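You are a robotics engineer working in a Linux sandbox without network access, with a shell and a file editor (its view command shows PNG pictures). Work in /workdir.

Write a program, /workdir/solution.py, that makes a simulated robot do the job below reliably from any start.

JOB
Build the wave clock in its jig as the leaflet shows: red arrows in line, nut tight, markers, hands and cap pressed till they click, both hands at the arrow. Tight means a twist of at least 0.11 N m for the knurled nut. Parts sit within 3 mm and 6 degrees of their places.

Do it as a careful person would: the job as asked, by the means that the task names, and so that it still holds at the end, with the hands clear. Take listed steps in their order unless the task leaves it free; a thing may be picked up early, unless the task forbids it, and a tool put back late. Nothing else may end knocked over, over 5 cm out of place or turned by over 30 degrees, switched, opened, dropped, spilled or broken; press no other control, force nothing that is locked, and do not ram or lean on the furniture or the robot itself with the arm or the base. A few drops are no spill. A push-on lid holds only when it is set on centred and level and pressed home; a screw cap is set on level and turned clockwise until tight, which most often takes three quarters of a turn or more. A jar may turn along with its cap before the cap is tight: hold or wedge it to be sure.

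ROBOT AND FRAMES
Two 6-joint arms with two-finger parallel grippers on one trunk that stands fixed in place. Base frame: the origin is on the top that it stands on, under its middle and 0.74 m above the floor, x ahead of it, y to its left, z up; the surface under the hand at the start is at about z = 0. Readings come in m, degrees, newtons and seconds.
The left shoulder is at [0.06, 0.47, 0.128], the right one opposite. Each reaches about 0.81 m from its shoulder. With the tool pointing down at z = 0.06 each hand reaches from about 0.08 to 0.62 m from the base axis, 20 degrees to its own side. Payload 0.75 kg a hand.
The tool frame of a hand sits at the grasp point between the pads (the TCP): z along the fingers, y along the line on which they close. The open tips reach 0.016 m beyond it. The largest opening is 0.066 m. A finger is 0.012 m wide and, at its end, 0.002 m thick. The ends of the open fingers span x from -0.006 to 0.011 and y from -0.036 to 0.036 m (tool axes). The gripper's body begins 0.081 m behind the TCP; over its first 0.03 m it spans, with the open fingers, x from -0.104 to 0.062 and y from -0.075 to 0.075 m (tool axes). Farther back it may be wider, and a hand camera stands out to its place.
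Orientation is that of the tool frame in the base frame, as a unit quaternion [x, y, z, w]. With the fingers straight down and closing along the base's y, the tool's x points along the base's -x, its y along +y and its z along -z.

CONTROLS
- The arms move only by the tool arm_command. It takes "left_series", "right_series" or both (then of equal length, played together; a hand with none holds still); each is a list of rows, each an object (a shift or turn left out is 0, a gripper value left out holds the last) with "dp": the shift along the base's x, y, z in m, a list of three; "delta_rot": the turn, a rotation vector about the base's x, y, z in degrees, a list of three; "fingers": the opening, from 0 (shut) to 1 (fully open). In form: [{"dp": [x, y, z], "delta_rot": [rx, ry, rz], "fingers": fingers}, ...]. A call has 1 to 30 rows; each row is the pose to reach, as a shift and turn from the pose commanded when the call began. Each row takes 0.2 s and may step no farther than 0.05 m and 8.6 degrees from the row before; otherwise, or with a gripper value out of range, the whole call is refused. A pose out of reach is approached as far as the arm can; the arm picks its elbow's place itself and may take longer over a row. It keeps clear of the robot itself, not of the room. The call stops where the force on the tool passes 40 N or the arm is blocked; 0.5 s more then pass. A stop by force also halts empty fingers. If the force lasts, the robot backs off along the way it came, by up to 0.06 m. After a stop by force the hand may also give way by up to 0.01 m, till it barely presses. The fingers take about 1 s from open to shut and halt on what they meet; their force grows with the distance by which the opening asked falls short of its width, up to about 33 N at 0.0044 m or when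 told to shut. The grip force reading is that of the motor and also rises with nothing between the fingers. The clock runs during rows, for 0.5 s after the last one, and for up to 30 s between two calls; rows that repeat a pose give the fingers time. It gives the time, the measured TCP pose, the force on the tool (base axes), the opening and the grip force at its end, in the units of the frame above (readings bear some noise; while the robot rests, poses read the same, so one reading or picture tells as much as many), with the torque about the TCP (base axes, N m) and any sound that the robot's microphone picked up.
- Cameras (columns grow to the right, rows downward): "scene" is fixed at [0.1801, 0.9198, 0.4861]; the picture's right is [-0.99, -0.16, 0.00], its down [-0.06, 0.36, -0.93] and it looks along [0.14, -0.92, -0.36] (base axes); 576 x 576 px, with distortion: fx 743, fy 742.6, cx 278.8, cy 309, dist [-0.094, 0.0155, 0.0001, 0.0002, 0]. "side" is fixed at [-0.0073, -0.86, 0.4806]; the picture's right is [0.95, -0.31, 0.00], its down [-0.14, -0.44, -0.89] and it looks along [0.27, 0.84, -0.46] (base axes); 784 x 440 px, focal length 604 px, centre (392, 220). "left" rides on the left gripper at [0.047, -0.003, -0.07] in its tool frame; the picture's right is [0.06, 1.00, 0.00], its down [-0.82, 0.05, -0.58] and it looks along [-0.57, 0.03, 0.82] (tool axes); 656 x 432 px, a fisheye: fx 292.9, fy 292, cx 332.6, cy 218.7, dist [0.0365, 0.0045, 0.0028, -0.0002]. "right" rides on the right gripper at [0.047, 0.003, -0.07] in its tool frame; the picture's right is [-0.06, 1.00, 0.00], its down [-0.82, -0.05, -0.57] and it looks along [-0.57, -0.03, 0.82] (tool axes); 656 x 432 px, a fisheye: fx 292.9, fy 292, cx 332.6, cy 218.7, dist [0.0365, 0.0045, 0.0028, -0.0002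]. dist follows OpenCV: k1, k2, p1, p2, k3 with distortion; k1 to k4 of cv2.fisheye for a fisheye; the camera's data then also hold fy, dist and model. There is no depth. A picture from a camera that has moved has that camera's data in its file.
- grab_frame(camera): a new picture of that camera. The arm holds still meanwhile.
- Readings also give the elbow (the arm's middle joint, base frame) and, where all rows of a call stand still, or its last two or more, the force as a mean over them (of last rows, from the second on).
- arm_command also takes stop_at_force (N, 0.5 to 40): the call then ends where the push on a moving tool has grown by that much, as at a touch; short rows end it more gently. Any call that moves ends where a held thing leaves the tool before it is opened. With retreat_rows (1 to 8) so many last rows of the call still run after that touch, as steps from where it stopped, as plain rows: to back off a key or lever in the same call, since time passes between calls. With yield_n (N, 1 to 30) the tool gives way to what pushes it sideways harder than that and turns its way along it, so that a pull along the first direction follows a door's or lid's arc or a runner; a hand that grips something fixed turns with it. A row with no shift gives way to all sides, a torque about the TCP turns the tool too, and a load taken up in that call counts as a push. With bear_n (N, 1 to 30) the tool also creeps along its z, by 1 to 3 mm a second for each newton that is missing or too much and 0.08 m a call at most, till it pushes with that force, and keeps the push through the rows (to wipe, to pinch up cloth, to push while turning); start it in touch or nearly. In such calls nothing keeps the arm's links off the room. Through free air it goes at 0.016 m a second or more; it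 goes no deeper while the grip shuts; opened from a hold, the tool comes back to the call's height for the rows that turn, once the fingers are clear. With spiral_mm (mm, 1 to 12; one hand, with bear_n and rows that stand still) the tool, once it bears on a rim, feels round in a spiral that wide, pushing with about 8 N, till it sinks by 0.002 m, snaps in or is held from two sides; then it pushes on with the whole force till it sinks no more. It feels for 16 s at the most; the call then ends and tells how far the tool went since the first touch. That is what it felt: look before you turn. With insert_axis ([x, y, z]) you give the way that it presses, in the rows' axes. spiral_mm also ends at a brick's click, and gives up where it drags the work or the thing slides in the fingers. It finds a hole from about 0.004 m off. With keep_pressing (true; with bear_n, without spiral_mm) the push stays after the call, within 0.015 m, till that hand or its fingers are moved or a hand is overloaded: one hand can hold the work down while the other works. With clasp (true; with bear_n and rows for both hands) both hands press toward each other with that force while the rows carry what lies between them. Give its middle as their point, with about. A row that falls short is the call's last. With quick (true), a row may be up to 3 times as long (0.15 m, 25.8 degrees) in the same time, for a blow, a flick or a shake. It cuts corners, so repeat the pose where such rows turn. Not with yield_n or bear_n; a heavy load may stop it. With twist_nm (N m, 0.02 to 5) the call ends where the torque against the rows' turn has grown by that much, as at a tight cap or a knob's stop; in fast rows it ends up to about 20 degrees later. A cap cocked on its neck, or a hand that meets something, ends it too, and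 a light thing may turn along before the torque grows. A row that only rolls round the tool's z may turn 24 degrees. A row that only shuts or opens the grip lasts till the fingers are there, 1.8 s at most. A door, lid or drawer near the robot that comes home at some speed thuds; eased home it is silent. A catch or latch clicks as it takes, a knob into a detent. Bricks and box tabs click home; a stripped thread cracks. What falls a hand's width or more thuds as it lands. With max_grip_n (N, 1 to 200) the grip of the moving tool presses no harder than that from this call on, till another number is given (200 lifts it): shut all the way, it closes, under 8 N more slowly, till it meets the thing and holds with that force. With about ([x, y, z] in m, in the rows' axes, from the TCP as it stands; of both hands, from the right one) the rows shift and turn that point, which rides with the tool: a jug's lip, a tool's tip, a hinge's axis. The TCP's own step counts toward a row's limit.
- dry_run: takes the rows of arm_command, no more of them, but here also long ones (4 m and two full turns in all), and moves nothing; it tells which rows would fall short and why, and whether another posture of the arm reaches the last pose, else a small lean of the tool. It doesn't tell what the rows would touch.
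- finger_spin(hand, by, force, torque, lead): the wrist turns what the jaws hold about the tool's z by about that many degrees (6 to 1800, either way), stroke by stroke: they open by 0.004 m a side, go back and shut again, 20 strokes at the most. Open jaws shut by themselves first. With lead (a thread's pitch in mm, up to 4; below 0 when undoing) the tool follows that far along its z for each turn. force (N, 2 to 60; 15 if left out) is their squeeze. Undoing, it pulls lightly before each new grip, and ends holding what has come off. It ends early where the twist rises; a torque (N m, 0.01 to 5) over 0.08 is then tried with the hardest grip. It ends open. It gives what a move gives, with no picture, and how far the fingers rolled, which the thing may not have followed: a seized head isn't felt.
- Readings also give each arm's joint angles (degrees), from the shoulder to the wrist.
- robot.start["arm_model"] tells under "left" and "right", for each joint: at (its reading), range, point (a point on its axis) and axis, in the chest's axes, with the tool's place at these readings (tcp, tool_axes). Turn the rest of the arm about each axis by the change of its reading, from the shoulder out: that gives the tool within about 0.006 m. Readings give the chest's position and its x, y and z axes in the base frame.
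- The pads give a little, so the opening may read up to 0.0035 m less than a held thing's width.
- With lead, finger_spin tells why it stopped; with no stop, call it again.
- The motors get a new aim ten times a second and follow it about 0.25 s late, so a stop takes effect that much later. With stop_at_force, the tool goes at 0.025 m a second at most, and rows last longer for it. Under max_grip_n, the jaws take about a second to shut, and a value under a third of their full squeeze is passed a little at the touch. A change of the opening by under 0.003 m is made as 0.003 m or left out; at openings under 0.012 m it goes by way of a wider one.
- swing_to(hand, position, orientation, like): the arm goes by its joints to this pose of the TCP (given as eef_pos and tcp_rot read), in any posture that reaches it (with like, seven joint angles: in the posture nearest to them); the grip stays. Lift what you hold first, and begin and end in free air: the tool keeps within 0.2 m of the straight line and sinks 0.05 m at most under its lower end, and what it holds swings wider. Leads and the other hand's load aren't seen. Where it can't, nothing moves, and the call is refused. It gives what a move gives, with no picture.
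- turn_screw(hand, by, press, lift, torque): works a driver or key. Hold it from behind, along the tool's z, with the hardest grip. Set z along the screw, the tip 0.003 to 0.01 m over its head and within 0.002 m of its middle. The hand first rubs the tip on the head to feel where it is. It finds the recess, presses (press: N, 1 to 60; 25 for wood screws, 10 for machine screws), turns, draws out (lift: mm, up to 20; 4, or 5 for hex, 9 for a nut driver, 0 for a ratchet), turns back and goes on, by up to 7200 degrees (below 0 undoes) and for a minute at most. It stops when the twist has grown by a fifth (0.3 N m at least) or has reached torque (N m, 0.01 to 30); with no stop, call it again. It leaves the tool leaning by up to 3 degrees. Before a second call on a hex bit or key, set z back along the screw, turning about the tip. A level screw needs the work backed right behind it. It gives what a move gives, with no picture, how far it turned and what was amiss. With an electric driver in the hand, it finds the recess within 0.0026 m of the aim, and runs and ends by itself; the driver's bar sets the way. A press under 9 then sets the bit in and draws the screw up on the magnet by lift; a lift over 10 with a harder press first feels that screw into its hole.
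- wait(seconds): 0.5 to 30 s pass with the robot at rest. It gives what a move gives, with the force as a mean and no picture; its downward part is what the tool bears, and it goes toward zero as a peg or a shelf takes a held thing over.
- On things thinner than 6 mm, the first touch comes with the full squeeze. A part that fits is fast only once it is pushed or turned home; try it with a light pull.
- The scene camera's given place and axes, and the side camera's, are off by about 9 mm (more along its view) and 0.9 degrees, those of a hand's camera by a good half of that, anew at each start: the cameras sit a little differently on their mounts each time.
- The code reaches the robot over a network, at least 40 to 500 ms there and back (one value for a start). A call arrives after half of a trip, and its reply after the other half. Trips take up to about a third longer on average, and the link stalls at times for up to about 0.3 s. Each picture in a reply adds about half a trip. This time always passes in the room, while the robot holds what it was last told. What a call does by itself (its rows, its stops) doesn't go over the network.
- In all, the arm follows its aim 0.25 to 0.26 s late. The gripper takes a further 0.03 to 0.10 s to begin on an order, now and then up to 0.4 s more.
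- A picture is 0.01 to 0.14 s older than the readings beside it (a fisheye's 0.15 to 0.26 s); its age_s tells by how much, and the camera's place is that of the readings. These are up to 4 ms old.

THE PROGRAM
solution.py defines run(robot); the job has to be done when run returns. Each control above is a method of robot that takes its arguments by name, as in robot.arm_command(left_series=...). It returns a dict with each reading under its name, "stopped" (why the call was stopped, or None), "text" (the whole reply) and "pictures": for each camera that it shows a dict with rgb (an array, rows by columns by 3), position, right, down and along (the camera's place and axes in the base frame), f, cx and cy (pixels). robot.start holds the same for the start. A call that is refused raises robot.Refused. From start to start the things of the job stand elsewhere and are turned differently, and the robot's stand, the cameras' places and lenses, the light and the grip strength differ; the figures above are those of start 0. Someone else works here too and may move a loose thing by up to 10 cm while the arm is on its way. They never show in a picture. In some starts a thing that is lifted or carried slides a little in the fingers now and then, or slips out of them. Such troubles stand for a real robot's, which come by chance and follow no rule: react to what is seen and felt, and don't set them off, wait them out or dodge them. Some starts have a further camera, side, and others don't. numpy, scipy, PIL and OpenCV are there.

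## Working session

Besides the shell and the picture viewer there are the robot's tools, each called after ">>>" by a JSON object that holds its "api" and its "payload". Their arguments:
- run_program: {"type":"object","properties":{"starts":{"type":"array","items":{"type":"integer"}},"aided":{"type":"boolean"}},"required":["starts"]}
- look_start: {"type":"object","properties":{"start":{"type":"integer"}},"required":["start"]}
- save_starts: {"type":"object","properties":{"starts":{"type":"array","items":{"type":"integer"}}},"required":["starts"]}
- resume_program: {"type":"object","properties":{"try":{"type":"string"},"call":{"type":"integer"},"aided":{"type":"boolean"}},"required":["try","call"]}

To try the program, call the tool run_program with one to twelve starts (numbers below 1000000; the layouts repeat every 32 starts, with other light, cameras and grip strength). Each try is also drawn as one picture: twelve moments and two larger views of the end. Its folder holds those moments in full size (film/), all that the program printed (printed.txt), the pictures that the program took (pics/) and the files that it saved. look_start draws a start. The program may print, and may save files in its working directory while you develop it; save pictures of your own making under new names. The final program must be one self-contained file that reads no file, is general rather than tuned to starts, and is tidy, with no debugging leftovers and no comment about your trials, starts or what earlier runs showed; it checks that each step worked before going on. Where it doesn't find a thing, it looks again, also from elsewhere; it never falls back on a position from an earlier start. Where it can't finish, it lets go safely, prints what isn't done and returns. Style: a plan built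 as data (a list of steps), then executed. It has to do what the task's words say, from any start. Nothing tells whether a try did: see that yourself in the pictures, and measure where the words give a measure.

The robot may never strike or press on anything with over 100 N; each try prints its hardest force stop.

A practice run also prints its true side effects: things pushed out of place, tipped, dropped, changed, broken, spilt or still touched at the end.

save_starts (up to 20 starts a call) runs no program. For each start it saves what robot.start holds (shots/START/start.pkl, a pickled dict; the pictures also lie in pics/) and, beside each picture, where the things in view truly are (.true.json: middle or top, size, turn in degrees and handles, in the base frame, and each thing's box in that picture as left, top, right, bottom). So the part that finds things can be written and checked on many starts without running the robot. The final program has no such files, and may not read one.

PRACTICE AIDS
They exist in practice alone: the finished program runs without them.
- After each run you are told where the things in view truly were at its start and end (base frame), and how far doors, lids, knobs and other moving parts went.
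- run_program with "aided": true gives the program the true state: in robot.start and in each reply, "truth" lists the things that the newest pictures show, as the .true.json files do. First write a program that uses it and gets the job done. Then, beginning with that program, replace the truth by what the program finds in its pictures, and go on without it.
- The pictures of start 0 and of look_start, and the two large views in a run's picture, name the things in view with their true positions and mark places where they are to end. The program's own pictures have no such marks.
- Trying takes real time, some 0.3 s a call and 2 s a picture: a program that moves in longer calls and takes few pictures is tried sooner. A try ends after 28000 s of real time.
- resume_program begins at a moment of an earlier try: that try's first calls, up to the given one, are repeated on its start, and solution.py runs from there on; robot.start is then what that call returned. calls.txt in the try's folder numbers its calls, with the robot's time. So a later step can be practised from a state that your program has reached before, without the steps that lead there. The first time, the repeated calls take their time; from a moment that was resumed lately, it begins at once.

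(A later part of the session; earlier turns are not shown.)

```bash
cd /workdir; cat src/k_job.py
```

```text
# ---------------------------------------------------------------- the job

MOVEMENT_TOP, SHOULDER_TOP, PIN_TOP = (POCKET_FLOOR + z for z in (0.016, 0.032, 0.0545))
FACE = POST_TOP + DIAL_THICKNESS
DIAL = Kind('dial', 'steel', DIAL_THICKNESS, DIAL_THICKNESS, [drum(2000 * DIAL_RADIUS, -6, 0)[k::4] for k in range(4)])
DIAL_LEAN, POCKET_PLAY = 6.5, 1.4
# The dial's rim is gripped at one of so many places, a notch apart.
NOTCHES, NOTCH = 72, 5.0
PRESSES = (12, 20, 26, 31, 35, 39, 43)
NUT_SEAT, NUT_TWIST = FACE + BRASS.height, 0.22
SEATS, CAP_DOME = {HOUR: 0.0637, MINUTE: 0.0722, CAP: 0.0801}, 0.003
# A push-fit part that has sunk to less than this above its seat has found its way in.
ENTRIES = {LARGE: 0.0043, SMALL: 0.0043, HOUR: 0.0065, MINUTE: 0.0063, CAP: 0.004}
# Where it is set down, one try after the other: millimetres from its seat towards the arm's shoulder, and across that.
PECKS = ((0.7, 0), (0.2, 0), (1.3, 0), (0.7, 0), (1.2, 0.4), (1.2, -0.4))
MARKER_ORDER = (12, 3, 6, 9, 1, 2, 4, 5, 7, 8, 10, 11)
ASKEW, ATTEMPTS = 6, 6


def drawn_back(tool):
    return tool.shifted(-0.048 * unit(tool.R[:, 2] * [1, 1, 0]))


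class Job(Handler):
    """The leaflet's steps. Each raises Setback unless it has seen or felt that it worked."""
    clock_base = 'jig'

    def fitted(self, kind):
        return next(part for part in self.parts if part.kind is kind and part.fitted)

    def on_shaft(self, z):
        """The pose on the shaft at a height, facing the arrows."""
        base, jig = self.places[self.clock_base], self.places['jig']
        return level([*(base if self.clock_base == 'dial' else self.fitted(MOVEMENT).pose).p[:2], z], jig.yaw + wrap(base.yaw - jig.yaw) / 2)

    def fetch_for_shaft(self, kind, z):
        return self.fetch(kind, self.clock_base, self.places[self.clock_base].inverse() @ self.on_shaft(z))

    def record(self, part, pose):
        part.pose, part.fitted = pose, True
        self.parts.append(part)

    def take_in_bench(self):
        self.survey(KIT, self.scenes())

    def fit_movement(self):
        """Dips one corner into the pocket, slides it against the walls and lays the movement flat."""
        arm = self.fetch(MOVEMENT, 'jig', level(Z * (POCKET_FLOOR + 0.0015)))
        self.deliver(arm, 0.025)
        part, held, seat = arm.load.part, arm.load.held, self.places['jig'] @ level(Z * POCKET_FLOOR)
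        corner = np.array([-0.028, -0.028 * SENSE[arm.side], 0])
        inward = seat.R @ unit(-corner)

        def tool(tipped, inset):
            return seat.turned(np.cross(inward, Z) * 5.5 * tipped, seat(corner)).shifted(inward * inset + Z * 0.0005) @ held.inverse()

        for _ in range(3):
            arm.settle(tool(1, 0.004).shifted(Z * 0.011), 0.0008, 0.003)
            arm.go(tool(1, 0.004), step=0.003, free=False)
            arm.follow([arm.yielding(tool(1, 0.004 - 0.0065 * k), -k * (inward + Z), held(corner)) for k in (0.25, 0.5, 0.75, 1, 1)], free=False)
            arm.follow([arm.yielding(tool(1 - k, -0.002), -0.6 * inward - (1 + 3 * k) * Z, held.p) for k in (0.2, 0.4, 0.6, 0.8, 1, 1)], free=False)
            if (arm.pose @ held).p[2] < POCKET_FLOOR + 0.004:
                break
            arm.go(arm.pose.shifted(Z * 0.012), step=0.006, free=False)
            self.deliver(arm, 0.025)
            held, seat = arm.load.held, self.places['jig'] @ level(Z * POCKET_FLOOR)
        else:
            raise Setback('the movement does not go into the pocket')
        arm.go(arm.pose, free=False)
        self.let_go(arm, 0.04)
        part.pose = seat
        self.parts.append(part)
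        views = list(map(self.view, self.close_views(seat(Z * 0.02), 0.18, arm)))
        fits = [fit_part(SHAFT, seat.shifted(Z * lift), (2, 2, 3, 3, 3, 0.01), views) for lift in (0, 0.005)]
        part.pose = max(fits, key=lambda fit: fit.count).pose
        if max(fit.support for fit in fits) < 0.5 or abs(part.pose.p[2] - POCKET_FLOOR) > 0.002 or part.pose.tilt > 2.5:
            raise Setback('the movement does not lie flat in the pocket')
        part.pose, part.fitted = fit_part(SHAFT, level([*part.pose.p[:2], POCKET_FLOOR], seat.yaw), (1, 1, 0.5, 0.01, 0.01, 0.01), views, 0.002).pose, True

    def thread(self, kind, z):
        """Lowers a part over the shaft to the height z and lets go of it there."""
        arm = self.fetch_for_shaft(kind, z)
        part, tool = arm.load.part, self.deliver(arm, PIN_TOP + 0.014 - z)
        arm.settle(tool.shifted(Z * (PIN_TOP + 0.005 - z)), 0.0006, 0.0015)
        arm.go(tool.shifted(Z * 0.004), step=0.005, free=False)
        arm.lower(tool, 0.004)
        self.check_grip(arm)
        if arm.pose.p[2] - tool.p[2] > 0.004:
            raise Setback(f'the {kind.name} does not go over the shaft')
        self.let_go(arm, 0.015)
        self.record(part, self.on_shaft(z))

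    def tamp(self, kind, seat):
        """Presses a washer down round the shaft, which also tells how high it sits."""
        washer = self.fitted(kind)
        washer.pose = self.on_shaft(seat)
        if self.press(washer.pose(Z * kind.height), 0.013, [8], 0.014, [self.fitted(MOVEMENT)]) > 0.004:
            raise Setback(f'the {kind.name} does not sit on its seat')

    def clear_jig(self):
        """Takes away the loose parts that the dial would cover."""
        jig = self.places['jig'].p
        self.take_stock(list(self.looks(self.right, jig, 0.24, 4 if any(map(self.missing, KIT)) else 2, VIEWS, 20)), jig, DIAL_RADIUS + 0.04)
        for _ in range(10):
            for arm in self.arms.values():
                if arm.load:
                    self.set_down(arm)
            covered = [part for part in self.loose() if norm((part.middle - jig)[:2]) < DIAL_RADIUS + 0.025]
            if not covered:
                return
            if self.inspect(covered[0]):
                self.restage(covered[0])
        raise Setback('the jig could not be cleared')

    def dial_seat(self):
        """Where the dial is laid: a little clockwise of the arrow, since the nut will turn the movement that way by its play in the pocket."""
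        return self.on_shaft(FACE).turned(-Z * POCKET_PLAY)

    def dial_over_seat(self, held, height):
        """The left tool's pose that holds the dial at a height over its seat, its far side leaning down."""
        seat = self.dial_seat()
        tool = seat @ held.inverse()
        return tool.turned(np.cross(Z, unit(tool.R[:, 2])) * DIAL_LEAN, seat.p).shifted(Z * height)

    def dial_carry(self, tool, held):
        """The tool poses that carry the dial from its stand to above its seat."""
        start, end = tool.shifted(Z * 0.08) @ held, self.dial_over_seat(held, 0.06) @ held
        return [start.towards(end, part) @ held.inverse() for part in (0, 0.25, 0.5, 0.75, 1)]

    def room_along(self, poses, low):
        """How much room the open left hand has on its way through these poses. Nearness to a joint's end or to the arm's own foot counts too."""
        arm, hand = self.left, hand_points(FULL_OPENING)
        if not all(map(arm.reaches, poses)):
            return -1.0
        q = np.array([arm.joints(pose) for pose in poses])
        if np.abs(np.diff(q, axis=0)).max() > 55:
            return -1.0
        room = min((q[:, 2].min() - 30) / 1000, (np.abs(q[:, 4]).min() - 10) / 700, (JOINT_RANGE[:, 1] - q).min() / 400, (q - JOINT_RANGE[:, 0]).min() / 400)
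        for pose, joints in zip(poses, q):
            if room > 0:
                tool, points, _ = forward('left', joints)
                from_foot = norm((np.vstack([points[3], tool(hand)]) - SHOULDER['left'])[:, :2])
                room = min(room, from_foot[0] - 0.153, from_foot.min() - 0.133, self.headroom(arm, pose) - 0.008,
                           gap(low, pose(hand)), gap(low, *limb_balls(self.cal, 'left', joints)))
        return room

    def rim_grips(self):
        """For each way of pinching the dial's rim, and notch by notch round it: the left tool's pose, the dial's pose in it, and the room here and at the jig."""
        dial, low = self.places['dial'], self.solids(['dial'])[1:]
        for skew, roll in itertools.product((0, 15, -15, 30, -30, 45, -45), (90, -90)):
            first = Pose(dial.p + 0.092 * X + Z * 0.0205, attitude(180 + skew, 80, roll))
            tools = [first.turned(Z * NOTCH * k, dial.p) for k in range(NOTCHES)]
            helds = [tool.inverse() @ dial.shifted(Z * 0.0235).turned(unit(np.cross(Z, tool.R[:, 2])) * 10, tool.p) for tool in tools]
            ends = [self.dial_over_seat(held, 0.011) for held in helds]
            here = [self.room_along([tool, drawn_back(tool)], [solid for solid in low if solid is not self.stand]) for tool in tools]
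            there = [self.room_along([end, drawn_back(end)], low) for end in ends]
            yield tools, helds, np.minimum(here, 0.016) - abs(skew) / 15000, np.minimum(there, 0.016) - abs(skew) / 15000

    def best_carry(self, grips, notches):
        """The room, the tool's pose and the dial's pose in it for the best way to the jig once the dial has been turned by so many notches."""
        low, rim, best = self.solids(['dial'])[1:], np.vstack(DIAL.solids), (0.0, None, None)
        options = [(min(here[k], there[(k - notches) % NOTCHES]), tools[k], helds[(k - notches) % NOTCHES]) for tools, helds, here, there in grips for k in range(NOTCHES)]
        for room, tool, held in sorted(options, key=lambda option: -option[0]):
            if room <= best[0]:
                break
            poses = self.dial_carry(tool, held)
            room = min(room, self.room_along(poses, low), *(gap(self.tall_solids(), (pose @ held)(rim)) for pose in poses))
            if room > best[0]:
                best = room, tool, held
        return best

    def plan_dial_move(self):
        """The left tool's pose at the dial's rim, the dial's pose in it, and by how much to turn the dial where it lies; 0 if it can go to the jig as it is."""
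        grips, best, wanted = list(self.rim_grips()), (-1.0, None), 0
        for notches in sorted(range(-NOTCHES // 2, NOTCHES // 2), key=abs):
            toll = 0.003 * bool(notches) + 0.0002 * abs(notches)
            if 0.012 - toll > best[0]:
                room, tool, held = self.best_carry(grips, notches)
                if tool and min(room, 0.012) - toll > best[0]:
                    best, wanted = (min(room, 0.012) - toll, (tool, held, 0)), notches
        if wanted:
            best = (0.0, None)
            for (tools, helds, here, _), k, count in itertools.product(grips, range(NOTCHES), range(1, abs(wanted) + 1)):
                room = here.take(k + np.sign(wanted) * np.arange(count + 1), mode='wrap').min()
                if room > 0 and min(room, 0.012) * count ** 0.5 > best[0]:
                    best = min(room, 0.012) * count ** 0.5, (tools[k], helds[k], np.sign(wanted) * count * NOTCH)
        if not best[1]:
            raise Setback('the left hand finds no way to take the dial to the jig')
        return best[1]

    def pinch_dial(self, tool, held):
        """Slides the open left hand over the dial's rim and shuts it, which lifts that side."""
        arm, dial = self.left, self.places['dial']
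        self.travel(arm, drawn_back(tool).shifted(Z * 0.03), opening=FULL_OPENING, rest=STILL)
        seen = fit_shape(dial_shape, dial, (2, 2, 0.3, 0.1, 0.1, 1.5), [self.view(arm.look())])
        if seen.support < 0.25 or norm(seen.pose.p - dial.p) > 0.006:
            raise Setback('the dial is no longer where it was seen')
        arm.settle(drawn_back(tool), 0.001, 0.0015)
        arm.go(tool, step=0.01, free=False)
        arm.fingers(0, 8, max_grip_n=200)
        if not 0.003 < arm.width < 0.009:
            self.release_dial(dial)
            raise Setback('the dial was not gripped')
        arm.load, arm.doubt = Load(Part(DIAL, self.places.pop('dial')), held, 'jig', Pose(), origin=tool), 1.0

    def take_dial(self):
        """Takes the dial to above the jig. Where the wrist cannot turn it far enough on the way, it is first turned on its stand."""
        arm = self.left
        for _ in range(6):
            if self.refit('dial', self.close_views(self.places['dial'].p, 0.2, arm)) < SEEN:
                self.find_again('dial')
            dial, (tool, held, angle) = self.places['dial'], self.plan_dial_move()
            self.pinch_dial(tool, held)
            if not angle:
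                return arm.go(*self.dial_carry(tool, held), step=0.02)
            arc = [tool.turned(Z * angle * part, dial.p) for part in (0, 0.5, 1)]
            try:
                arm.go(*(pose.shifted(Z * 0.02) for pose in arc), step=0.01)
                arm.settle(arc[-1].shifted(Z * 0.02), 0.0015, 0.003)
                arm.go(arc[-1], step=0.005, free=False)
            finally:
                self.release_dial(level(dial.p, (arm.pose @ held).yaw))
        raise Setback('the dial could not be turned on its stand')

    def release_dial(self, pose):
        """Lowers the dial's near rim on the opening finger, so that it comes to lie at the pose, and draws the hand back."""
        arm = self.left
        for opening in (0.012, 0.024, 0.038, 0.052, FULL_OPENING):
            arm.fingers(opening, 2)
        arm.load, self.places['dial'] = None, pose
        arm.go(drawn_back(arm.pose), step=0.01, free=False)

    def sight_dial(self, starts, pictures, reach):
        """The dial's pose, level or not, as the pictures show it near the first of these poses that fits."""
        shape, views = partial(dial_shape, centre=False), list(map(self.view, pictures))
        for start in starts:
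            fit = fit_shape(shape, fit_shape(shape, start, (6, 6, 6, 3, 3, 4), views, reach).pose, (2, 2, 2, 1, 1, 3), views, 0.004)
            if fit.support > 0.5:
                return fit.pose
        raise Setback('the dial is not where it should be')

    def lay_dial(self):
        """The left hand holds the dial by its rim; the right camera guides it over the shaft and on to the posts."""
        left, right, load = self.left, self.right, self.left.load
        left.settle(self.dial_over_seat(load.held, 0.06), 0.003, 0.003)
        self.check_grip(left)
        in_the_way = [pillar(centre - Z * 0.08, 0.12, 0.16) for centre in (*limb_balls(self.cal, 'left', left.q)[0], left.pose(-Z * 0.06))]
        viewpoints = self.viewpoints(right, self.on_shaft(PIN_TOP).p, 0.21, [(pitch, roll, 0) for pitch in (0, 12, -12, 24) for roll in (0, 60, -60)])
        viewpoint = next((pose for pose in viewpoints if gap(in_the_way, pose(hand_points(FULL_OPENING))) > 0.01 and pose.p[2] > 0.16), None)
        if viewpoint is None:
            raise Setback('the right camera cannot watch the dial')
        right.go(right.pose.shifted(Z * max(0, viewpoint.p[2] - right.pose.p[2])), viewpoint, rest=STILL)
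        for height, within in ((0.06, 0.01), (0.042, 0.001), (0.0165, 0.0005)):
            for _ in range(6):
                left.go(self.dial_over_seat(load.held, height), step=0.007, rest=STILL, free=height > 0.02)
< truncated lines 258-274 >
...ACE) < 0.002 and seen.tilt < 1.5 and abs(wrap(seen.yaw - seat.yaw)) < 3

    def fit_dial(self):
        if not self.left.load and 'dial' not in self.places:
            raise Setback('the dial has been dropped')
        if not self.dial_is_home():
            if not self.left.load:
                self.take_dial()
            self.lay_dial()
            if not self.dial_is_home():
                raise Setback('the dial does not lie right on its posts')
        self.clock_base = 'dial'
        self.fitted(MOVEMENT).pose = self.on_shaft(POCKET_FLOOR)

    def see(self, kind, seat, arm=None):
        """How a part that should have this pose on the dial shows in close views."""
        pictures = self.close_views(seat.p, 0.17 if kind in POINTED else 0.15, arm)
        self.refit('dial', pictures)
        starts = [seat.shifted(Z * lift).turned(Z * yaw) for lift in (-0.003, 0, 0.003, 0.007) for yaw in (range(-49, 50, 7) if kind in POINTED else (0,))]
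        return best_fit(kind, starts, (1.5, 1.5, 3, 1, 1, 4 if kind in POINTED else 0.01), list(map(self.view, pictures)))

    def nut_holds(self, arm):
        """Turns the gripped nut on by small steps; tells whether it took the full twist twice running."""
        twists = []
        while len(twists) < 3 or (len(twists) < 12 and max(twists[-2:]) > 0.08):
            arm.send([arm.command.turned(arm.command.R[:, 2] * roll, arm.command(PINCH)) for roll in (1.5, 3, 3, 3, 3)])
            twists.append(arm.twist)
            if len(twists) > 1 and min(twists[-2:]) > NUT_TWIST:
                return True
        return False

    def tighten_nut(self):
        """Runs the nut down stroke by stroke, bearing on it so that the clock stays still, until it takes the twist."""
        nut, arm = self.fitted(NUT), self.left
        self.refit('dial', self.close_views(nut.pose.p, 0.15, arm))
        nut.pose = self.on_shaft(nut.pose.p[2])
        yaw, opening = bearing(nut.pose.p - SHOULDER['left']), opening_for(NUT)

        def tool(roll, push=0):
            R = attitude(yaw, 0, roll)
            return arm.yielding(Pose([*nut.pose.p[:2], max(nut.pose.p[2] + 0.0015, NUT_SEAT + 0.0022)] - R @ PINCH, R), -Z * push, PINCH)

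        for _ in range(24):
            if norm(arm.pose(PINCH) - nut.pose.p) > 0.02:
                self.travel(arm, tool(-120).shifted(Z * 0.03), opening=opening)
                arm.settle(tool(-120).shifted(Z * 0.012), 0.001, 0.002)
            else:
                arm.go(arm.pose.shifted(Z * 0.005), tool(-120).shifted(Z * 0.005), step=0.005)
            arm.go(tool(-120), step=0.004)
            arm.settle(tool(-120), 0.001, 0.001, 4)
            arm.fingers(0, 4, max_grip_n=200)
            arm.follow([tool(-120, 6)], free=False)
            arm.follow([tool(roll, 6) for roll in np.linspace(-112, 88, 26)] + [tool(88, 4)], free=False, twist_nm=0.07)
            tight, width = (arm.cut_short or arm.twist > 0.1) and self.nut_holds(arm), arm.width
            arm.follow([arm.pose], opening, free=False)
            if abs(width - NUT.width) > 0.004:
                raise Setback('the fingers have lost the nut')
            nut.pose.p[2] = max(NUT_SEAT, nut.pose.p[2] - 0.00045)
            if tight:
                break
        else:
            raise Setback('the nut does not get tight')
        arm.go(arm.pose.shifted(Z * 0.035), step=0.01, free=False)
        if min(nut.pose.p[2], self.see(NUT, nut.pose, arm).pose.p[2]) > NUT_SEAT + 0.002:
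            raise Setback('the nut has stuck before it was down on its washer')
        nut.pose = self.on_shaft(NUT_SEAT)
        self.check_arrows()

    def check_arrows(self):
        if abs(wrap(self.places['dial'].yaw - self.places['jig'].yaw)) > ASKEW:
            raise Setback('the red arrows are not in line')

    def miss(self, arm):
        """How far the load is from its goal."""
        return (arm.pose @ arm.load.held).p - (self.places[arm.load.base] @ arm.load.goal).p

    def rub(self, arm, tool, inward, number):
        """Rubs a clock hand to and fro, row by row, over the step on which it hangs. The thinner spindle in its bore keeps it from straying."""
        across = np.cross(Z, inward)
        fast, slow = (3 * inward, 0.8 * across) if number % 3 == 2 else (3 * across, 2.2 * inward)
        forces = [fast * np.sin(3 * np.pi * part) + slow * part * (-1) ** number - 3.5 * Z for part in np.linspace(-1, 1, 25)]
        arm.follow([arm.yielding(tool, force, arm.load.held.p) for force in [-2 * Z, *forces, -3.5 * Z]], free=False)

    def feel_for_seat(self, arm, clear):
        """Sets the load down lightly, from the height clear above its goal, until it sinks in; in the end it also feels round."""
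        kind, clicks = arm.load.part.kind, sum(self.clicks)
        entry, inward = ENTRIES[kind], unit((SHOULDER[arm.side] - self.aim(arm).p) * [1, 1, 0])
        for number, (inset, offset) in enumerate(PECKS):
            tool = self.aim(arm).shifted((inset * inward + offset * np.cross(Z, inward)) * MM)
            low = tool.shifted(Z * (entry - 0.0015))
            if number:
                arm.go(Pose([*arm.pose.p[:2], tool.p[2] + clear], tool.R), step=0.003, free=False)
            arm.settle(tool.shifted(Z * clear), 0.0004, 0.0012)
            arm.follow((arm.way(arm.pose, low, 0.002) or []) + [arm.yielding(low, -Z * force, arm.load.held.p) for force in (1, 2)], free=False)
            for count in range(6 if kind in HANDS else 0):
                if entry < self.miss(arm)[2] < entry + 0.0045:
                    self.rub(arm, tool.shifted(Z * entry), inward, count)
            if kind not in HANDS and number > 3 and self.miss(arm)[2] > entry:
                arm.send([arm.command] * 5, bear_n=10, spiral_mm=3 if kind.peg else 2, insert_axis=[0, 0, -1])
            self.check_grip(arm)
            if sum(self.clicks) > clicks or self.miss(arm)[2] < entry:
                return
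        raise Setback(f'the {kind.name} does not find its way in')

    def push_in(self, arm, clear):
        """Finds the load's way in and pushes it home, or as far as the grip will bear."""
        load, tool, clicks = arm.load, self.aim(arm), sum(self.clicks)
        self.feel_for_seat(arm, clear)
        if sum(self.clicks) == clicks and norm(self.miss(arm)[:2]) < 0.004:
            self.bear(arm, Pose([*arm.pose.p[:2], tool.p[2]], tool.R), load.held.p, PRESSES, tool.p[2] + 0.0002)
            arm.push(Pose(arm.pose.p, tool.R), (8, 5, 3, 3), load.held.p)
        if sum(self.clicks) == clicks:
            self.measure_load(arm, arm.look())
            if self.miss(arm)[2] > ENTRIES[load.part.kind] + 0.0007 or norm(self.miss(arm)[:2]) > 0.0045:
                raise Setback(f'the {load.part.kind.name} has not gone in')
        self.let_go(arm)
        self.record(load.part, self.places[load.base] @ load.goal)

    def push_fits(self):
        return [part for part in self.parts if part.fitted and part.kind in PUSH_FITS]

    def press_part(self, part, wanted):
        """Presses on a push-fit part with the fingertips. If clicks are still missing and it is not at its proper height, it counts as loose again."""
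        kind = part.kind
        if not kind.peg:
            self.sight_on_shaft(kind, ENTRIES[kind])
        height = self.press(part.pose(Z * (kind.height + CAP_DOME * (kind is CAP))), 0.006 * (kind in HANDS), PRESSES, domed=kind is CAP)
        if sum(self.clicks) < wanted and not kind.peg:
            self.sight_on_shaft(kind, 0.0011)
        elif sum(self.clicks) < wanted and abs(height) > 0.0015:
            part.pose, part.fitted = part.pose.shifted(Z * max(height, 0)), False
            raise Setback(f'the {kind.name} has not clicked home')

    def press_home(self):
        """Presses on the push-fit parts, the latest first, until there has been a click for each."""
        parts = self.push_fits()
        for part in parts[::-1]:
            if sum(self.clicks) < len(parts) and (part.kind.peg or part is parts[-1]):
                self.press_part(part, len(parts))
        if sum(self.clicks) < len(parts):
            print('All parts are found to be home, though one was not heard to click.')
        self.clicks[:] = [len(parts)]

    def vacant(self, kind, seat):
        return not any(part.fitted and part.kind is kind and norm(part.pose.p - seat.p) < 0.01 for part in self.parts)

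    def fit_markers(self, hours):
        """Sees to it that there is a marker clicked in at each of these hours."""
        for hour in hours:
            kind, seat = SMALL if hour % 3 else LARGE, level(dial_hole(hour))
            if self.vacant(kind, self.places['dial'] @ seat):
                arm = self.fetch(kind, 'dial', seat)
                self.deliver(arm, 0.02)
                self.push_in(arm, kind.peg + 0.003)
        self.press_home()

    def sight_on_shaft(self, kind, highest):
        """Sees that a hand or the cap sits on the shaft, at most so far above its seat, and points right. Else, if it has not clicked, it counts as loose."""
        part, seat = self.fitted(kind), self.on_shaft(SEATS[kind])
        seen = self.see(kind, seat)
        miss, askew = seen.pose.p - seat.p, abs(wrap(seen.pose.yaw - seat.yaw)) * (kind in HANDS)
        loose = sum(self.clicks) < len(self.push_fits())
        if seen.support < 0.3 or norm(miss[:2]) > 0.003 or miss[2] > highest or askew > ASKEW - 2 * loose:
            if loose:
                part.pose, part.fitted = seen.pose, False
            raise Setback(f'the {kind.name} is not seen to sit right on its spindle')

    def fit_on_shaft(self, kind):
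        """Presses a hand or the cap on to its spindle."""
        seat = SEATS[kind]
        self.fit_markers(MARKER_ORDER)
        if self.vacant(kind, self.on_shaft(seat)):
            arm = self.fetch_for_shaft(kind, seat)
            self.deliver(arm, PIN_TOP + 0.014 - seat)
            self.push_in(arm, PIN_TOP + 0.004 - seat)
        self.press_home()
        self.sight_on_shaft(kind, 0.0025)

    def check_clock(self):
        """Looks the finished clock over."""
        pictures = list(self.looks(self.left, self.on_shaft(FACE).p, 0.22, 3, CLOSE_VIEWS, 20))
        if self.refit('dial', pictures) < SEEN:
            raise Setback('the dial is not seen in its place')
        self.check_arrows()
        for part in (part for part in self.parts if part.kind in (MINUTE, CAP)):
            fit = fit_part(part.kind, part.pose, (1, 1, 1.5, 0.5, 0.5, 2), list(map(self.view, pictures)))
            if fit.support < 0.3 or norm(fit.pose.p - part.pose.p) > 0.003 or (part.kind is MINUTE and abs(wrap(fit.pose.yaw - self.places['dial'].yaw)) > ASKEW):
                raise Setback(f'the {part.kind.name} is not seen in its place')

    def back_off(self, arm):
        """Draws a hand away from what it may be touching; its load it keeps."""
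        if arm.load and arm.width < arm.load.part.kind.width - 0.005:
            arm.load = None
        if gap(self.solids(), arm.pose(hand_points(arm.width))) < 0.02:
            if not arm.load:
                arm.fingers(min(FULL_OPENING, arm.width + 0.011))
            arm.go(drawn_back(arm.pose) if arm.pose.tilt < 115 and not arm.load else arm.pose.shifted(Z * 0.03), step=0.008, free=False)

    def recover(self):
        """After a setback, brings both hands clear, gives up a grip that keeps failing and looks for whatever has got lost."""
        for arm in self.arms.values():
            with suppress(Setback):
                self.back_off(arm)
            if arm.load and arm.load.part.kind is not DIAL:
                arm.load.setbacks += 1
                if arm.load.setbacks > 1:
                    self.put_back(arm)
        lost = list(filter(self.missing, KIT))
        if lost and self.parts and not any(arm.load for arm in self.arms.values()):
            self.survey(lost)

    def put_back(self, arm):
        """Gets rid of the load: a push-fit part is laid aside, any other goes back to where it was taken from."""
        part, origin = arm.load.part, arm.load.origin
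        if part.kind is DIAL:
            arm.go(*self.dial_carry(origin, arm.load.held)[::-1], origin, step=0.015, free=False)
            self.release_dial(part.pose)
        elif part.kind in PUSH_FITS:
            self.measure_load(arm, arm.look())
            self.lay_aside(arm)
        else:
            self.travel(arm, origin.shifted(Z * 0.02))
            arm.settle(origin.shifted(Z * 0.008), 0.0007, 0.0015)
            arm.lower(origin, 0.002)
            self.let_go(arm)
            self.parts.append(part)

    def stand_down(self):
        """Lets go of everything and takes both arms away from the work."""
        for arm in sorted(self.arms.values(), key=lambda arm: bool(arm.load)):
            with suppress(Setback):
                self.back_off(arm)
                if arm.load:
                    self.put_back(arm)
                self.travel(arm, REST[arm.side], alone=False, opening=FULL_OPENING)

    def attempt(self, action):
        """Carries out one step, trying again after a setback; tells whether it worked."""
        for number in range(ATTEMPTS):
            try:
                if number:
                    self.recover()
                action()
                return True
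            except Setback as setback:
                print(f'Setback: {setback}.')
        return False

    def plan(self):
        """The steps, in the leaflet's order, each as a name and an action."""
        steps = [('cameras placed against the fingers', self.learn_fingers),
                 ('left arm calibrated', self.calibrate_left),
                 ('right arm calibrated', self.calibrate_right),
                 ('parts found', self.take_in_bench),
                 ('movement in the pocket', self.fit_movement),
                 ('rubber washer on the shaft', partial(self.thread, RUBBER, MOVEMENT_TOP + 0.006)),
                 ('rubber washer down', partial(self.tamp, RUBBER, MOVEMENT_TOP)),
                 ('room for the dial', self.clear_jig),
                 ('dial on the posts, arrows in line', self.fit_dial),
                 ('brass washer on the shaft', partial(self.thread, BRASS, FACE + 0.006)),
                 ('brass washer down', partial(self.tamp, BRASS, FACE)),
                 ('nut on the shaft', partial(self.thread, NUT, SHOULDER_TOP)),
                 ('nut tight', self.tighten_nut)]
        steps += [(f'marker clicked in at {hour}', partial(self.fit_markers, MARKER_ORDER[:k + 1])) for k, hour in enumerate(MARKER_ORDER)]
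        steps += [(f'{kind.name} clicked on', partial(self.fit_on_shaft, kind)) for kind in (HOUR, MINUTE, CAP)]
        return steps + [('clock looked over', self.check_clock)]


def run(robot):
    job = Job(robot)
    steps = job.plan()
    try:
        while steps and job.attempt(steps[0][1]):
            steps.pop(0)
    finally:
        job.stand_down()
    print('Not done: ' + '; '.join(name for name, _ in steps) + '.' if steps else 'The clock is built.')
```

```bash
cd /workdir; cat src/j_handling.py
```

```text
# ---------------------------------------------------------------- taking and carrying parts

# A landmark counts as seen in its place if this share of its edges is found.
SEEN = 0.4
DEPTHS = (0.006, 0.0045, 0.0035, 0.0025, 0.0015, 0.0005, -0.0005)
# The room that a hand should keep at its sides and below it: what is wished for first, what just suffices last.
MARGINS = ((0.003, 0.0009), (0.0007, 0.0009), (0.0007, -0.0001))
# How far a part may be tipped when it is let go of on the table. From an angle at which it cannot rest, it falls back to the one before.
RELEASE_TILTS = {LARGE: (0, 44, 90, 108), SMALL: (0, 90, 108), CAP: (0, 20, 90, 108)}
SPINS = [level([0, 0, 0], yaw) for yaw in range(0, 360, 15)]


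def hold(kind, pitch, depth, yaw=0.0):
    """A part's pose in the tool's frame when the fingertips reach depth beyond its middle."""
    R = attitude(yaw, pitch)
    return Pose(Z * kind.height / 2 - R @ [PAD_MIDDLE, 0, TIP - depth], R).inverse()


def grip_yaws(kind):
    """From which sides a part may be gripped. A clock hand's hub has eight flats and turns in the fingers unless it is held by them."""
    return (22.5, -22.5, 157.5, -157.5) if kind in HANDS else (0, 90, 180, 270) if kind is MOVEMENT else (0,)


def spun(kind, pose):
    """The poses that are all the same to a part."""
    return [pose] if kind in POINTED else [pose @ spin for spin in SPINS]


def opening_for(kind):
    return min(FULL_OPENING, kind.width + 0.013)


def strain(arm, tool, most_lean=46.0):
    """How awkward a pose near a surface is for an arm; infinite if it will not do."""
    lean = np.degrees(np.arccos(np.clip(-tool.R[2, 2], -1, 1)))
    q = arm.joints(tool) if lean < most_lean and abs(tool.R[2, 1]) < 0.12 else None
    if not in_range(q) or q[2] < 42 or max(abs(q[3]), abs(q[5])) > 150:
        return np.inf
    return (lean / 20) ** 2 + (max(0, 68 - q[2]) / 14) ** 2 + (q[3] / 60) ** 2 + (max(0, 40 - abs(q[4])) / 12) ** 2 + (q[5] / 100) ** 2


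@dataclass
class Load:
    """What a hand holds: the part, its pose in the tool's frame, its goal in the frame of the place named base, and the tool's pose when it took it."""
    part: Part
    held: Pose
    base: str
    goal: Pose
    final: bool = True
    origin: Pose = None
    setbacks: int = 0

    def points(self):
        return self.held(np.vstack([solid[::len(solid) // 16 + 1] for solid in self.part.kind.solids]))


class Handler(Stock):
    """Takes parts from wherever they lie and brings them to where they are wanted."""

    def fits_in(self, tool, opening, solids, aside, below):
        """Whether the hand keeps these margins from the solids."""
        points = hand_points(opening)
        return gap(solids, tool.shifted(Z * aside)(points), 0.04 * (TIP - points[:, 2])) > aside + below

    def deepest_grips(self, arm, ranked, grip, solids, aside, below):
        """For each depth of grip, the least awkward of the ranked poses of a part at which the hand fits in, open and shut."""
        kind, best = grip.args[0], {}
        depths = [depth for depth in DEPTHS[::-1] if depth + kind.height / 2 > 0.0009]
        for cost, pose in ranked:
            if self.headroom(arm, pose @ grip(0.003).inverse()) < 0.012:
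                continue
            for depth in (depth for depth in depths if depth not in best):
                tool = pose @ grip(depth).inverse()
                if not self.fits_in(tool, opening_for(kind), solids, aside, below) or not self.fits_in(tool, kind.width - 0.002, solids, 0.0007, below):
                    break
                best[depth] = cost, pose
            if len(best) == len(depths) or (best and cost > min(best.values(), key=lambda pair: pair[0])[0] + 1.5):
                break
        return best

    def passable(self, arm, *tools):
        """Whether an arm has routes to just above one tool pose after the other."""
        stops = [arm.pose] + [tool.shifted(Z * 0.02) for tool in tools]
        return all(self.route(arm, a, b) for a, b in zip(stops, stops[1:]))

    def plan_move(self, part, base, goals, final=True, taken_as=None):
        """The arm, its pose at the part and the load with which a loose part is best taken to one of the goals; None if there is no way."""
        kind, place = part.kind, self.places[base]
        solids, options = self.solids([part]) + part.solids()[1:], []
        fitting_lean = 11 if kind in HANDS else 31
        for arm, pitch, yaw in itertools.product(self.arms.values(), range(-180, 180, 5), grip_yaws(kind)):
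            tool, ends = hold(kind, pitch, 0.003, yaw).inverse(), []
            for poses, most_lean in ((spun(kind, taken_as or part.pose), 57), ((place @ goal for goal in goals), fitting_lean if final else 57)):
                costs = ((strain(arm, pose @ tool, most_lean), pose) for pose in poses)
                ends.append(sorted((pair for pair in costs if pair[0] < np.inf), key=lambda pair: pair[0]))
                if not ends[-1]:
                    break
            else:
                options.append((ends[0][0][0] + ends[1][0][0], arm, partial(hold, kind, pitch, yaw=yaw), ends))
        options.sort(key=lambda option: option[0])
        for margins in MARGINS:
            best = (np.inf, None)
            for bound, arm, grip, (sources, targets) in options:
                if bound >= best[0] or (best[1] and bound > options[0][0] + 4):
                    break
                takes = self.deepest_grips(arm, sources, grip, solids, *margins)
                for depth, (cost, goal) in (self.deepest_grips(arm, targets, grip, solids, *margins) if takes else {}).items():
                    cost += takes[depth][0] + (DEPTHS[0] - depth) / 0.0012 if depth in takes else np.inf
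                    if cost < best[0] and self.passable(arm, takes[depth][1] @ grip(depth).inverse(), goal @ grip(depth).inverse()):
                        best = cost, (arm, takes[depth][1] @ grip(depth).inverse(), Load(part, grip(depth), base, place.inverse() @ goal, final))
            if best[1]:
                return best[1]
        return None

    def nearest_arm(self, point):
        return min(self.arms.values(), key=lambda arm: norm(point - SHOULDER[arm.side]) - 0.1 * (arm is self.right))

    def close_views(self, point, distance=0.15, arm=None):
        return list(self.looks(arm or self.nearest_arm(point), point, distance, 2, CLOSE_VIEWS, 20))

    def inspect(self, part):
        """Looks closely at a loose part and at what lies round it; tells whether it is still there, and searches nearby if not."""
        middle = part.middle
        pictures = self.close_views(middle, 0.19 if part.kind in POINTED else 0.15)
        for name in BOARDS:
            if self.on_board(name, middle) and self.refit(name, pictures) < SEEN:
                self.find_again(name)
        self.take_stock(pictures, middle, 0.055)
        if self.missing(part.kind):
            self.take_stock(list(self.looks(self.nearest_arm(middle), middle, 0.27, 4, WIDE_VIEWS, 8)), middle, 0.14)
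        return part in self.parts

    def locate(self, kind, near):
        """A loose part of this kind, freshly inspected; the bench is searched if none is known."""
        for _ in range(KIT[kind] + 2):
            if not self.loose(kind):
                self.survey([kind])
            if not self.loose(kind):
                break
            part = min(self.loose(kind), key=lambda part: norm(part.middle - near))
            if self.inspect(part):
                return part
        raise Setback(f'no {kind.name} was found')

    def refit(self, name, pictures):
        """Brings a landmark's place up to date with pictures; gives the share of its edges that they show."""
        old, shape = self.places[name], SHAPES[name]
        if name == 'dial':
            taken = {hour: part for hour in HOURS for part in self.parts if norm(old(dial_hole(hour)) - part.pose.p) < 0.012}
            marked = [hour for hour, part in taken.items() if part.fitted and part.kind is SMALL]
            shape = partial(shape, hours=[hour for hour in HOURS if hour not in taken], centre=False, marked=marked)
        best = None
        for yaw in (0, 3, -3, 6, -6, 9, -9):
            fit = fit_shape(shape, old.turned(Z * yaw), (2, 2, 0.3, 0.1, 0.1, 1.5), list(map(self.view, pictures)))
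            if best is None or fit.support > best.support + 0.15:
                best = fit
            if best.support > 0.6:
                break
        if best.support > SEEN and best.count >= 25:
            self.shift(name, level([*best.pose.p[:2], old.p[2]], best.pose.yaw))
        return best.support

    def find_again(self, name):
        """Searches for a landmark that has been moved."""
        if name == self.clock_base and any(part.fitted for part in self.parts):
            raise Setback('the clock is not seen in its place')
        self.shift(name, self.find_landmark(name)[0])
        self.refit(name, self.close_views(self.places[name].p, 0.2))

    def shift(self, name, pose):
        """Puts a landmark, and what it carries, at a new pose."""
        change, self.places[name] = pose @ self.places[name].inverse(), pose
        if name == self.clock_base:
            for part in self.parts:
                part.pose = change @ part.pose if part.fitted else part.pose

    def take(self, arm, tool, load):
        """Picks up a part with the tool at the given pose, as corrected by a last look."""
        part, kind = load.part, load.part.kind
        self.travel(arm, tool.shifted(Z * 0.02), opening=opening_for(kind), rest=STILL)
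        swivel = 2 if kind in POINTED or 10 < part.pose.tilt < 170 else 0.01
        starts = [part.pose.shifted(by) for by in (0 * X, *0.003 * heading(np.arange(0, 360, 90.0)))]
        views = [self.view(arm.look())]
        fit = best_fit(kind, starts, (2, 2, 0.01, 0.01, 0.01, swivel), views, 0.003)
        if fit.support > 0.45:
            tool, part.pose = fit.pose @ part.pose.inverse() @ tool, fit.pose
        elif likeness(kind, part.pose, views) < 0.25:
            raise Setback(f'the {kind.name} is no longer where it was seen')
        arm.settle(tool.shifted(Z * 0.02), 0.001, 0.002)
        arm.go(tool, step=0.007)
        arm.settle(tool, 0.001, 0.0008, 3)
        if (tool(PINCH) - part.pose.p)[2] > max(0, kind.height - 0.0025):
            arm.go(tool.shifted(-Z * 0.001), free=False)
        self.parts.remove(part)
        askew = self.grip(arm, kind)
        if not -0.005 < askew < 0.006 * (kind in RELEASE_TILTS):
            self.let_go(arm)
            raise Setback(f'the {kind.name} was not gripped')
        load.held.p += (arm.pose.inverse() @ tool @ load.held).p * [1, 0, 1] - load.held.p * [1, 0, 1]
        arm.load, load.origin = load, tool
        arm.go(tool.shifted(Z * 0.02), step=0.008)
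        if askew > 0 and load.base != 'table':
            self.lay_aside(arm)
            raise Setback(f'the {kind.name} did not lie as it seemed to')

    def grip(self, arm, kind):
        """Shuts the fingers, anew if they stay wider than the part; gives by how much they are wider in the end."""
        for number in range(3):
            if number:
                arm.fingers(min(FULL_OPENING, arm.width + 0.005), 4)
            arm.fingers(0, 6, max_grip_n=6 if kind is RUBBER else 200)
            if arm.width < kind.width:
                break
        return arm.width - kind.width

    def let_go(self, arm, rise=0.025):
        """Opens the fingers, a little at first, and lifts them clear."""
        width = arm.load.part.kind.width if arm.load else arm.width
        arm.fingers(min(FULL_OPENING, width + 0.003), 2)
        arm.fingers(min(FULL_OPENING, width + 0.011), 2)
        arm.load = None
        arm.go(arm.pose.shifted(Z * rise), step=0.009, free=False)

    def check_grip(self, arm):
        kind = arm.load.part.kind
        if arm.width < kind.width - 0.005:
            arm.load = None
            raise Setback(f'the {kind.name} has slipped out of the fingers')

    def measure_load(self, arm, picture):
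        """Finds how the part sits between the fingers; it may have slid or turned. Tells whether the picture shows it."""
        load, kind = arm.load, arm.load.part.kind
        self.check_grip(arm)
        up = unit(load.held.R[:, 2] * [1, 0, 1])
        frame = Pose(load.held.p, np.column_stack([np.cross(Y, up), Y, up]))
        views = [(picture, self.cal.camera(picture).at(frame.inverse() @ self.cal.mount(arm.side)))]
        start, down = frame.inverse() @ load.held, -(arm.pose.R @ frame.R)[2]
        sigma = (0.4, 0.3, 4, 0.3, 0.4 if kind is MOVEMENT else 1.5, 0.6 if kind in HANDS else 0.3)
        fit = best_fit(kind, [start.shifted(down * slide) for slide in (0, 0.0035, 0.007, -0.0035, -0.007)], sigma, views, 0.003)
        if fit.support > 0.4:
            load.held = frame @ fit.pose
        return fit.support > 0.4

    def aim(self, arm):
        """The tool pose that puts the load at its goal."""
        return self.places[arm.load.base] @ arm.load.goal @ arm.load.held.inverse()

    def deliver(self, arm, above):
        """Brings the load over its goal, where both are measured once more; gives the tool pose that puts it there."""
        self.travel(arm, self.aim(arm).shifted(Z * above), rest=STILL)
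        base, picture = arm.load.base, arm.look()
        self.measure_load(arm, picture)
        if base in SHAPES and self.refit(base, [picture]) < SEEN / 2:
            if self.refit(base, self.close_views(self.places[base].p, 0.2, arm)) < SEEN:
                self.find_again(base)
            self.travel(arm, self.aim(arm).shifted(Z * above))
        return self.aim(arm)

    def set_down(self, arm):
        """Leaves the load at its goal as a loose part."""
        part, tool = arm.load.part, self.deliver(arm, 0.02)
        arm.settle(tool.shifted(Z * 0.007), 0.0007 if arm.load.base == 'rack' else 0.003, 0.0015)
        arm.lower(tool, 0.002)
        part.pose = self.places[arm.load.base] @ arm.load.goal
        self.let_go(arm)
        self.parts.append(part)

    def occupied(self, without):
        """What a part that is laid on the table has to keep clear of."""
        return self.solids([without])[1:] + self.tall_solids() + [pillar(self.places['jig'].p, 2 * DIAL_RADIUS + 0.02, 0.06), pillar([0, 0, 0], 0.17, 1)]

    def free_spots(self, without):
        """Bare places on the table that both arms reach."""
        spots = np.array([[x, y, 0] for x in np.arange(0.04, 0.46, 0.015) for y in np.arange(-0.24, 0.25, 0.015)])
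        room = np.min([solid.distance(spots + Z * 0.004) for solid in self.occupied(without)], axis=0)
        merit = 4 * np.minimum(room, 0.045) - np.maximum(0.55, np.max([norm((spots - SHOULDER[side])[:, :2]) for side in SIDES], axis=0))
        for _ in range(3):
            spot = spots[merit.argmax()]
            merit[norm(spots - spot) < 0.04] = -9
            yield spot

    def staging_goals(self, part):
        """Where a part can be put so that it is easier to fit, best first: upright in the rack or on the table, else less tipped, else better turned."""
        kind, rack, tilt = part.kind, self.places['rack'], part.pose.tilt
        if kind is SMALL and (tilt > 10 or norm((part.middle - self.places['jig'].p)[:2]) < JIG_RADIUS + 0.04):
            room = {tuple(hole): min(0.06, *(norm(other.middle - rack(hole)) for other in self.parts)) for hole in RACK_HOLES}
            yield 'rack', [Pose(hole + Z * 0.0015) @ spin for hole in sorted(room, key=room.get)[-4:] if room[hole] > 0.02 for spin in SPINS]
        occupied, corners, better = self.occupied(part), np.vstack(kind.solids), []
        for wanted, spot in itertools.product((wanted for wanted in RELEASE_TILTS.get(kind, (0,)) if wanted < tilt + 10), self.free_spots(part)):
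            goals = [kind.resting(spot + Z * 0.0003, spin.R @ turn(Y * wanted * sign)) for spin in SPINS for sign in {1, -1 if wanted else 1}]
            goals = [goal for goal in goals if gap(occupied, goal(corners)) > 0.008]
            if wanted <= max(0, tilt - 10):
                better += goals
            elif self.plan_move(part, 'table', goals, False):
                goals = [goal for goal in goals if self.plan_move(part, 'table', [pose for pose in better if norm(pose.p - spot) < 0.02], False, goal)]
            yield 'table', goals

    def restage(self, part):
        """Puts a part where it is easier to fit. One that cannot be taken across its axis is at least moved, taken like a ball."""
        ways = ((base, goals, None) for base, goals in self.staging_goals(part))
        if part.pose.tilt > 10 and part.kind not in POINTED:
            ball = level(part.middle - Z * part.kind.height / 2)
            lift = ball.p[2] - self.floor(ball.p) + 0.001
            ways = itertools.chain(ways, (('table', spun(part.kind, level(spot + Z * lift)), ball) for spot in self.free_spots(part)))
        for base, goals, taken_as in ways:
            move = self.plan_move(part, base, goals, False, taken_as)
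            if move:
                self.take(*move)
                return self.set_down(move[0])
        raise Setback(f'the {part.kind.name} lies where no hand can take it')

    def lay_aside(self, arm):
        """Stands the load on a free place on the table, however it sits in the fingers."""
        load, solids = arm.load, self.solids()
        load.part.pose = arm.pose @ load.held
        for base, goals in self.staging_goals(load.part):
            tools = [goal @ load.held.inverse() for goal in goals if base == 'table']
            for tool in sorted((tool for tool in tools if strain(arm, tool, 57) < np.inf), key=partial(strain, arm, most_lean=57)):
                tool = tool.shifted(Z * max(0, 0.0015 - tool(hand_points(arm.width))[:, 2].min()))
                if self.fits_in(tool, opening_for(load.part.kind), solids, 0.003, 0) and self.headroom(arm, tool) > 0.012:
                    load.base, load.goal, load.final = base, tool @ load.held, False
                    return self.set_down(arm)
        raise Setback(f'there is no room to lay the {load.part.kind.name} aside')

    def fetch(self, kind, base, goal):
        """The arm that holds a part of this kind such that it can be brought to the goal."""
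        for arm in self.arms.values():
            if arm.load and arm.load.final:
                return arm
            if arm.load:
                self.set_down(arm)
        part = self.locate(kind, self.places[base](goal.p))
        for _ in range(7):
            move = self.plan_move(part, base, spun(kind, goal))
            if move:
                self.take(*move)
                return move[0]
            self.restage(part)
            part = self.locate(kind, part.middle)
        raise Setback(f'no hand can bring the {kind.name} to its place')

    def tips_on(self, point, opening, without, domed):
        """The arm and the tool pose with which the fingertips best rest on a point from above. On a dome they rest with their middle."""
        solids, options = self.solids(without), []
        for arm, pitch, yaw in itertools.product((arm for arm in self.arms.values() if not arm.load), range(0, 31, 6), range(0, 360, 15)):
            R = attitude(yaw, pitch)
            tool = Pose(point - R @ [0.0086 if pitch and not domed else 0.0036, 0, TIP], R)
            options.append((strain(arm, tool) + norm(arm.pose.p - tool.p) * 10 + norm(turn_of(arm.pose.R @ R.T)) / 40, arm, tool))
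        for cost, arm, tool in sorted(options, key=lambda option: option[0]):
            if cost < np.inf and self.fits_in(tool.shifted(Z * 0.002), opening, solids, 0, 0.0009) and self.headroom(arm, tool) > 0.012:
                return arm, tool
        raise Setback(f'no hand can press on {point.round(3)}')

    def bear(self, arm, tool, at, forces, lowest):
        """Pushes down with one force after the other, until something snaps home, the tool has sunk to the lowest height or the arm can do no more."""
        clicks = sum(self.clicks)
        for force in forces:
            arm.push(tool, force * np.array([0.5, 0.7, 0.85, 1, 1, 1]), at)
            if sum(self.clicks) > clicks or arm.cut_short or arm.pose.p[2] < lowest or norm(arm.force) > 36:
                return

    def press(self, point, opening, forces, above=0.012, without=(), domed=False):
        """Presses down on a point with the fingertips and lifts them off again; gives how much higher they came to rest."""
        arm, tool = self.tips_on(point, opening, without, domed)
        over, at = tool.shifted(Z * above), tool.inverse()(point)
        if norm(arm.pose.p - over.p) < 0.03 and norm(turn_of(arm.pose.R @ over.R.T)) < 10:
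            arm.go(over, step=0.015)
        else:
            self.travel(arm, over)
        arm.fingers(opening, 4, max_grip_n=200)
        arm.settle(over, 0.001, 0.003)
        arm.go(tool.shifted(Z * 0.001), step=0.006, free=False)
        self.bear(arm, tool, at, forces, tool.p[2] - 0.004)
        height, here = arm.pose.p[2] - tool.p[2], Pose([*arm.pose.p[:2], tool.p[2]], tool.R)
        arm.push(here, (4, 0), at)
        if arm.width > opening + 0.003:
            arm.fingers(arm.width + 0.008)
        arm.go(here.shifted(Z * above), step=0.01, free=False)
        return height
```

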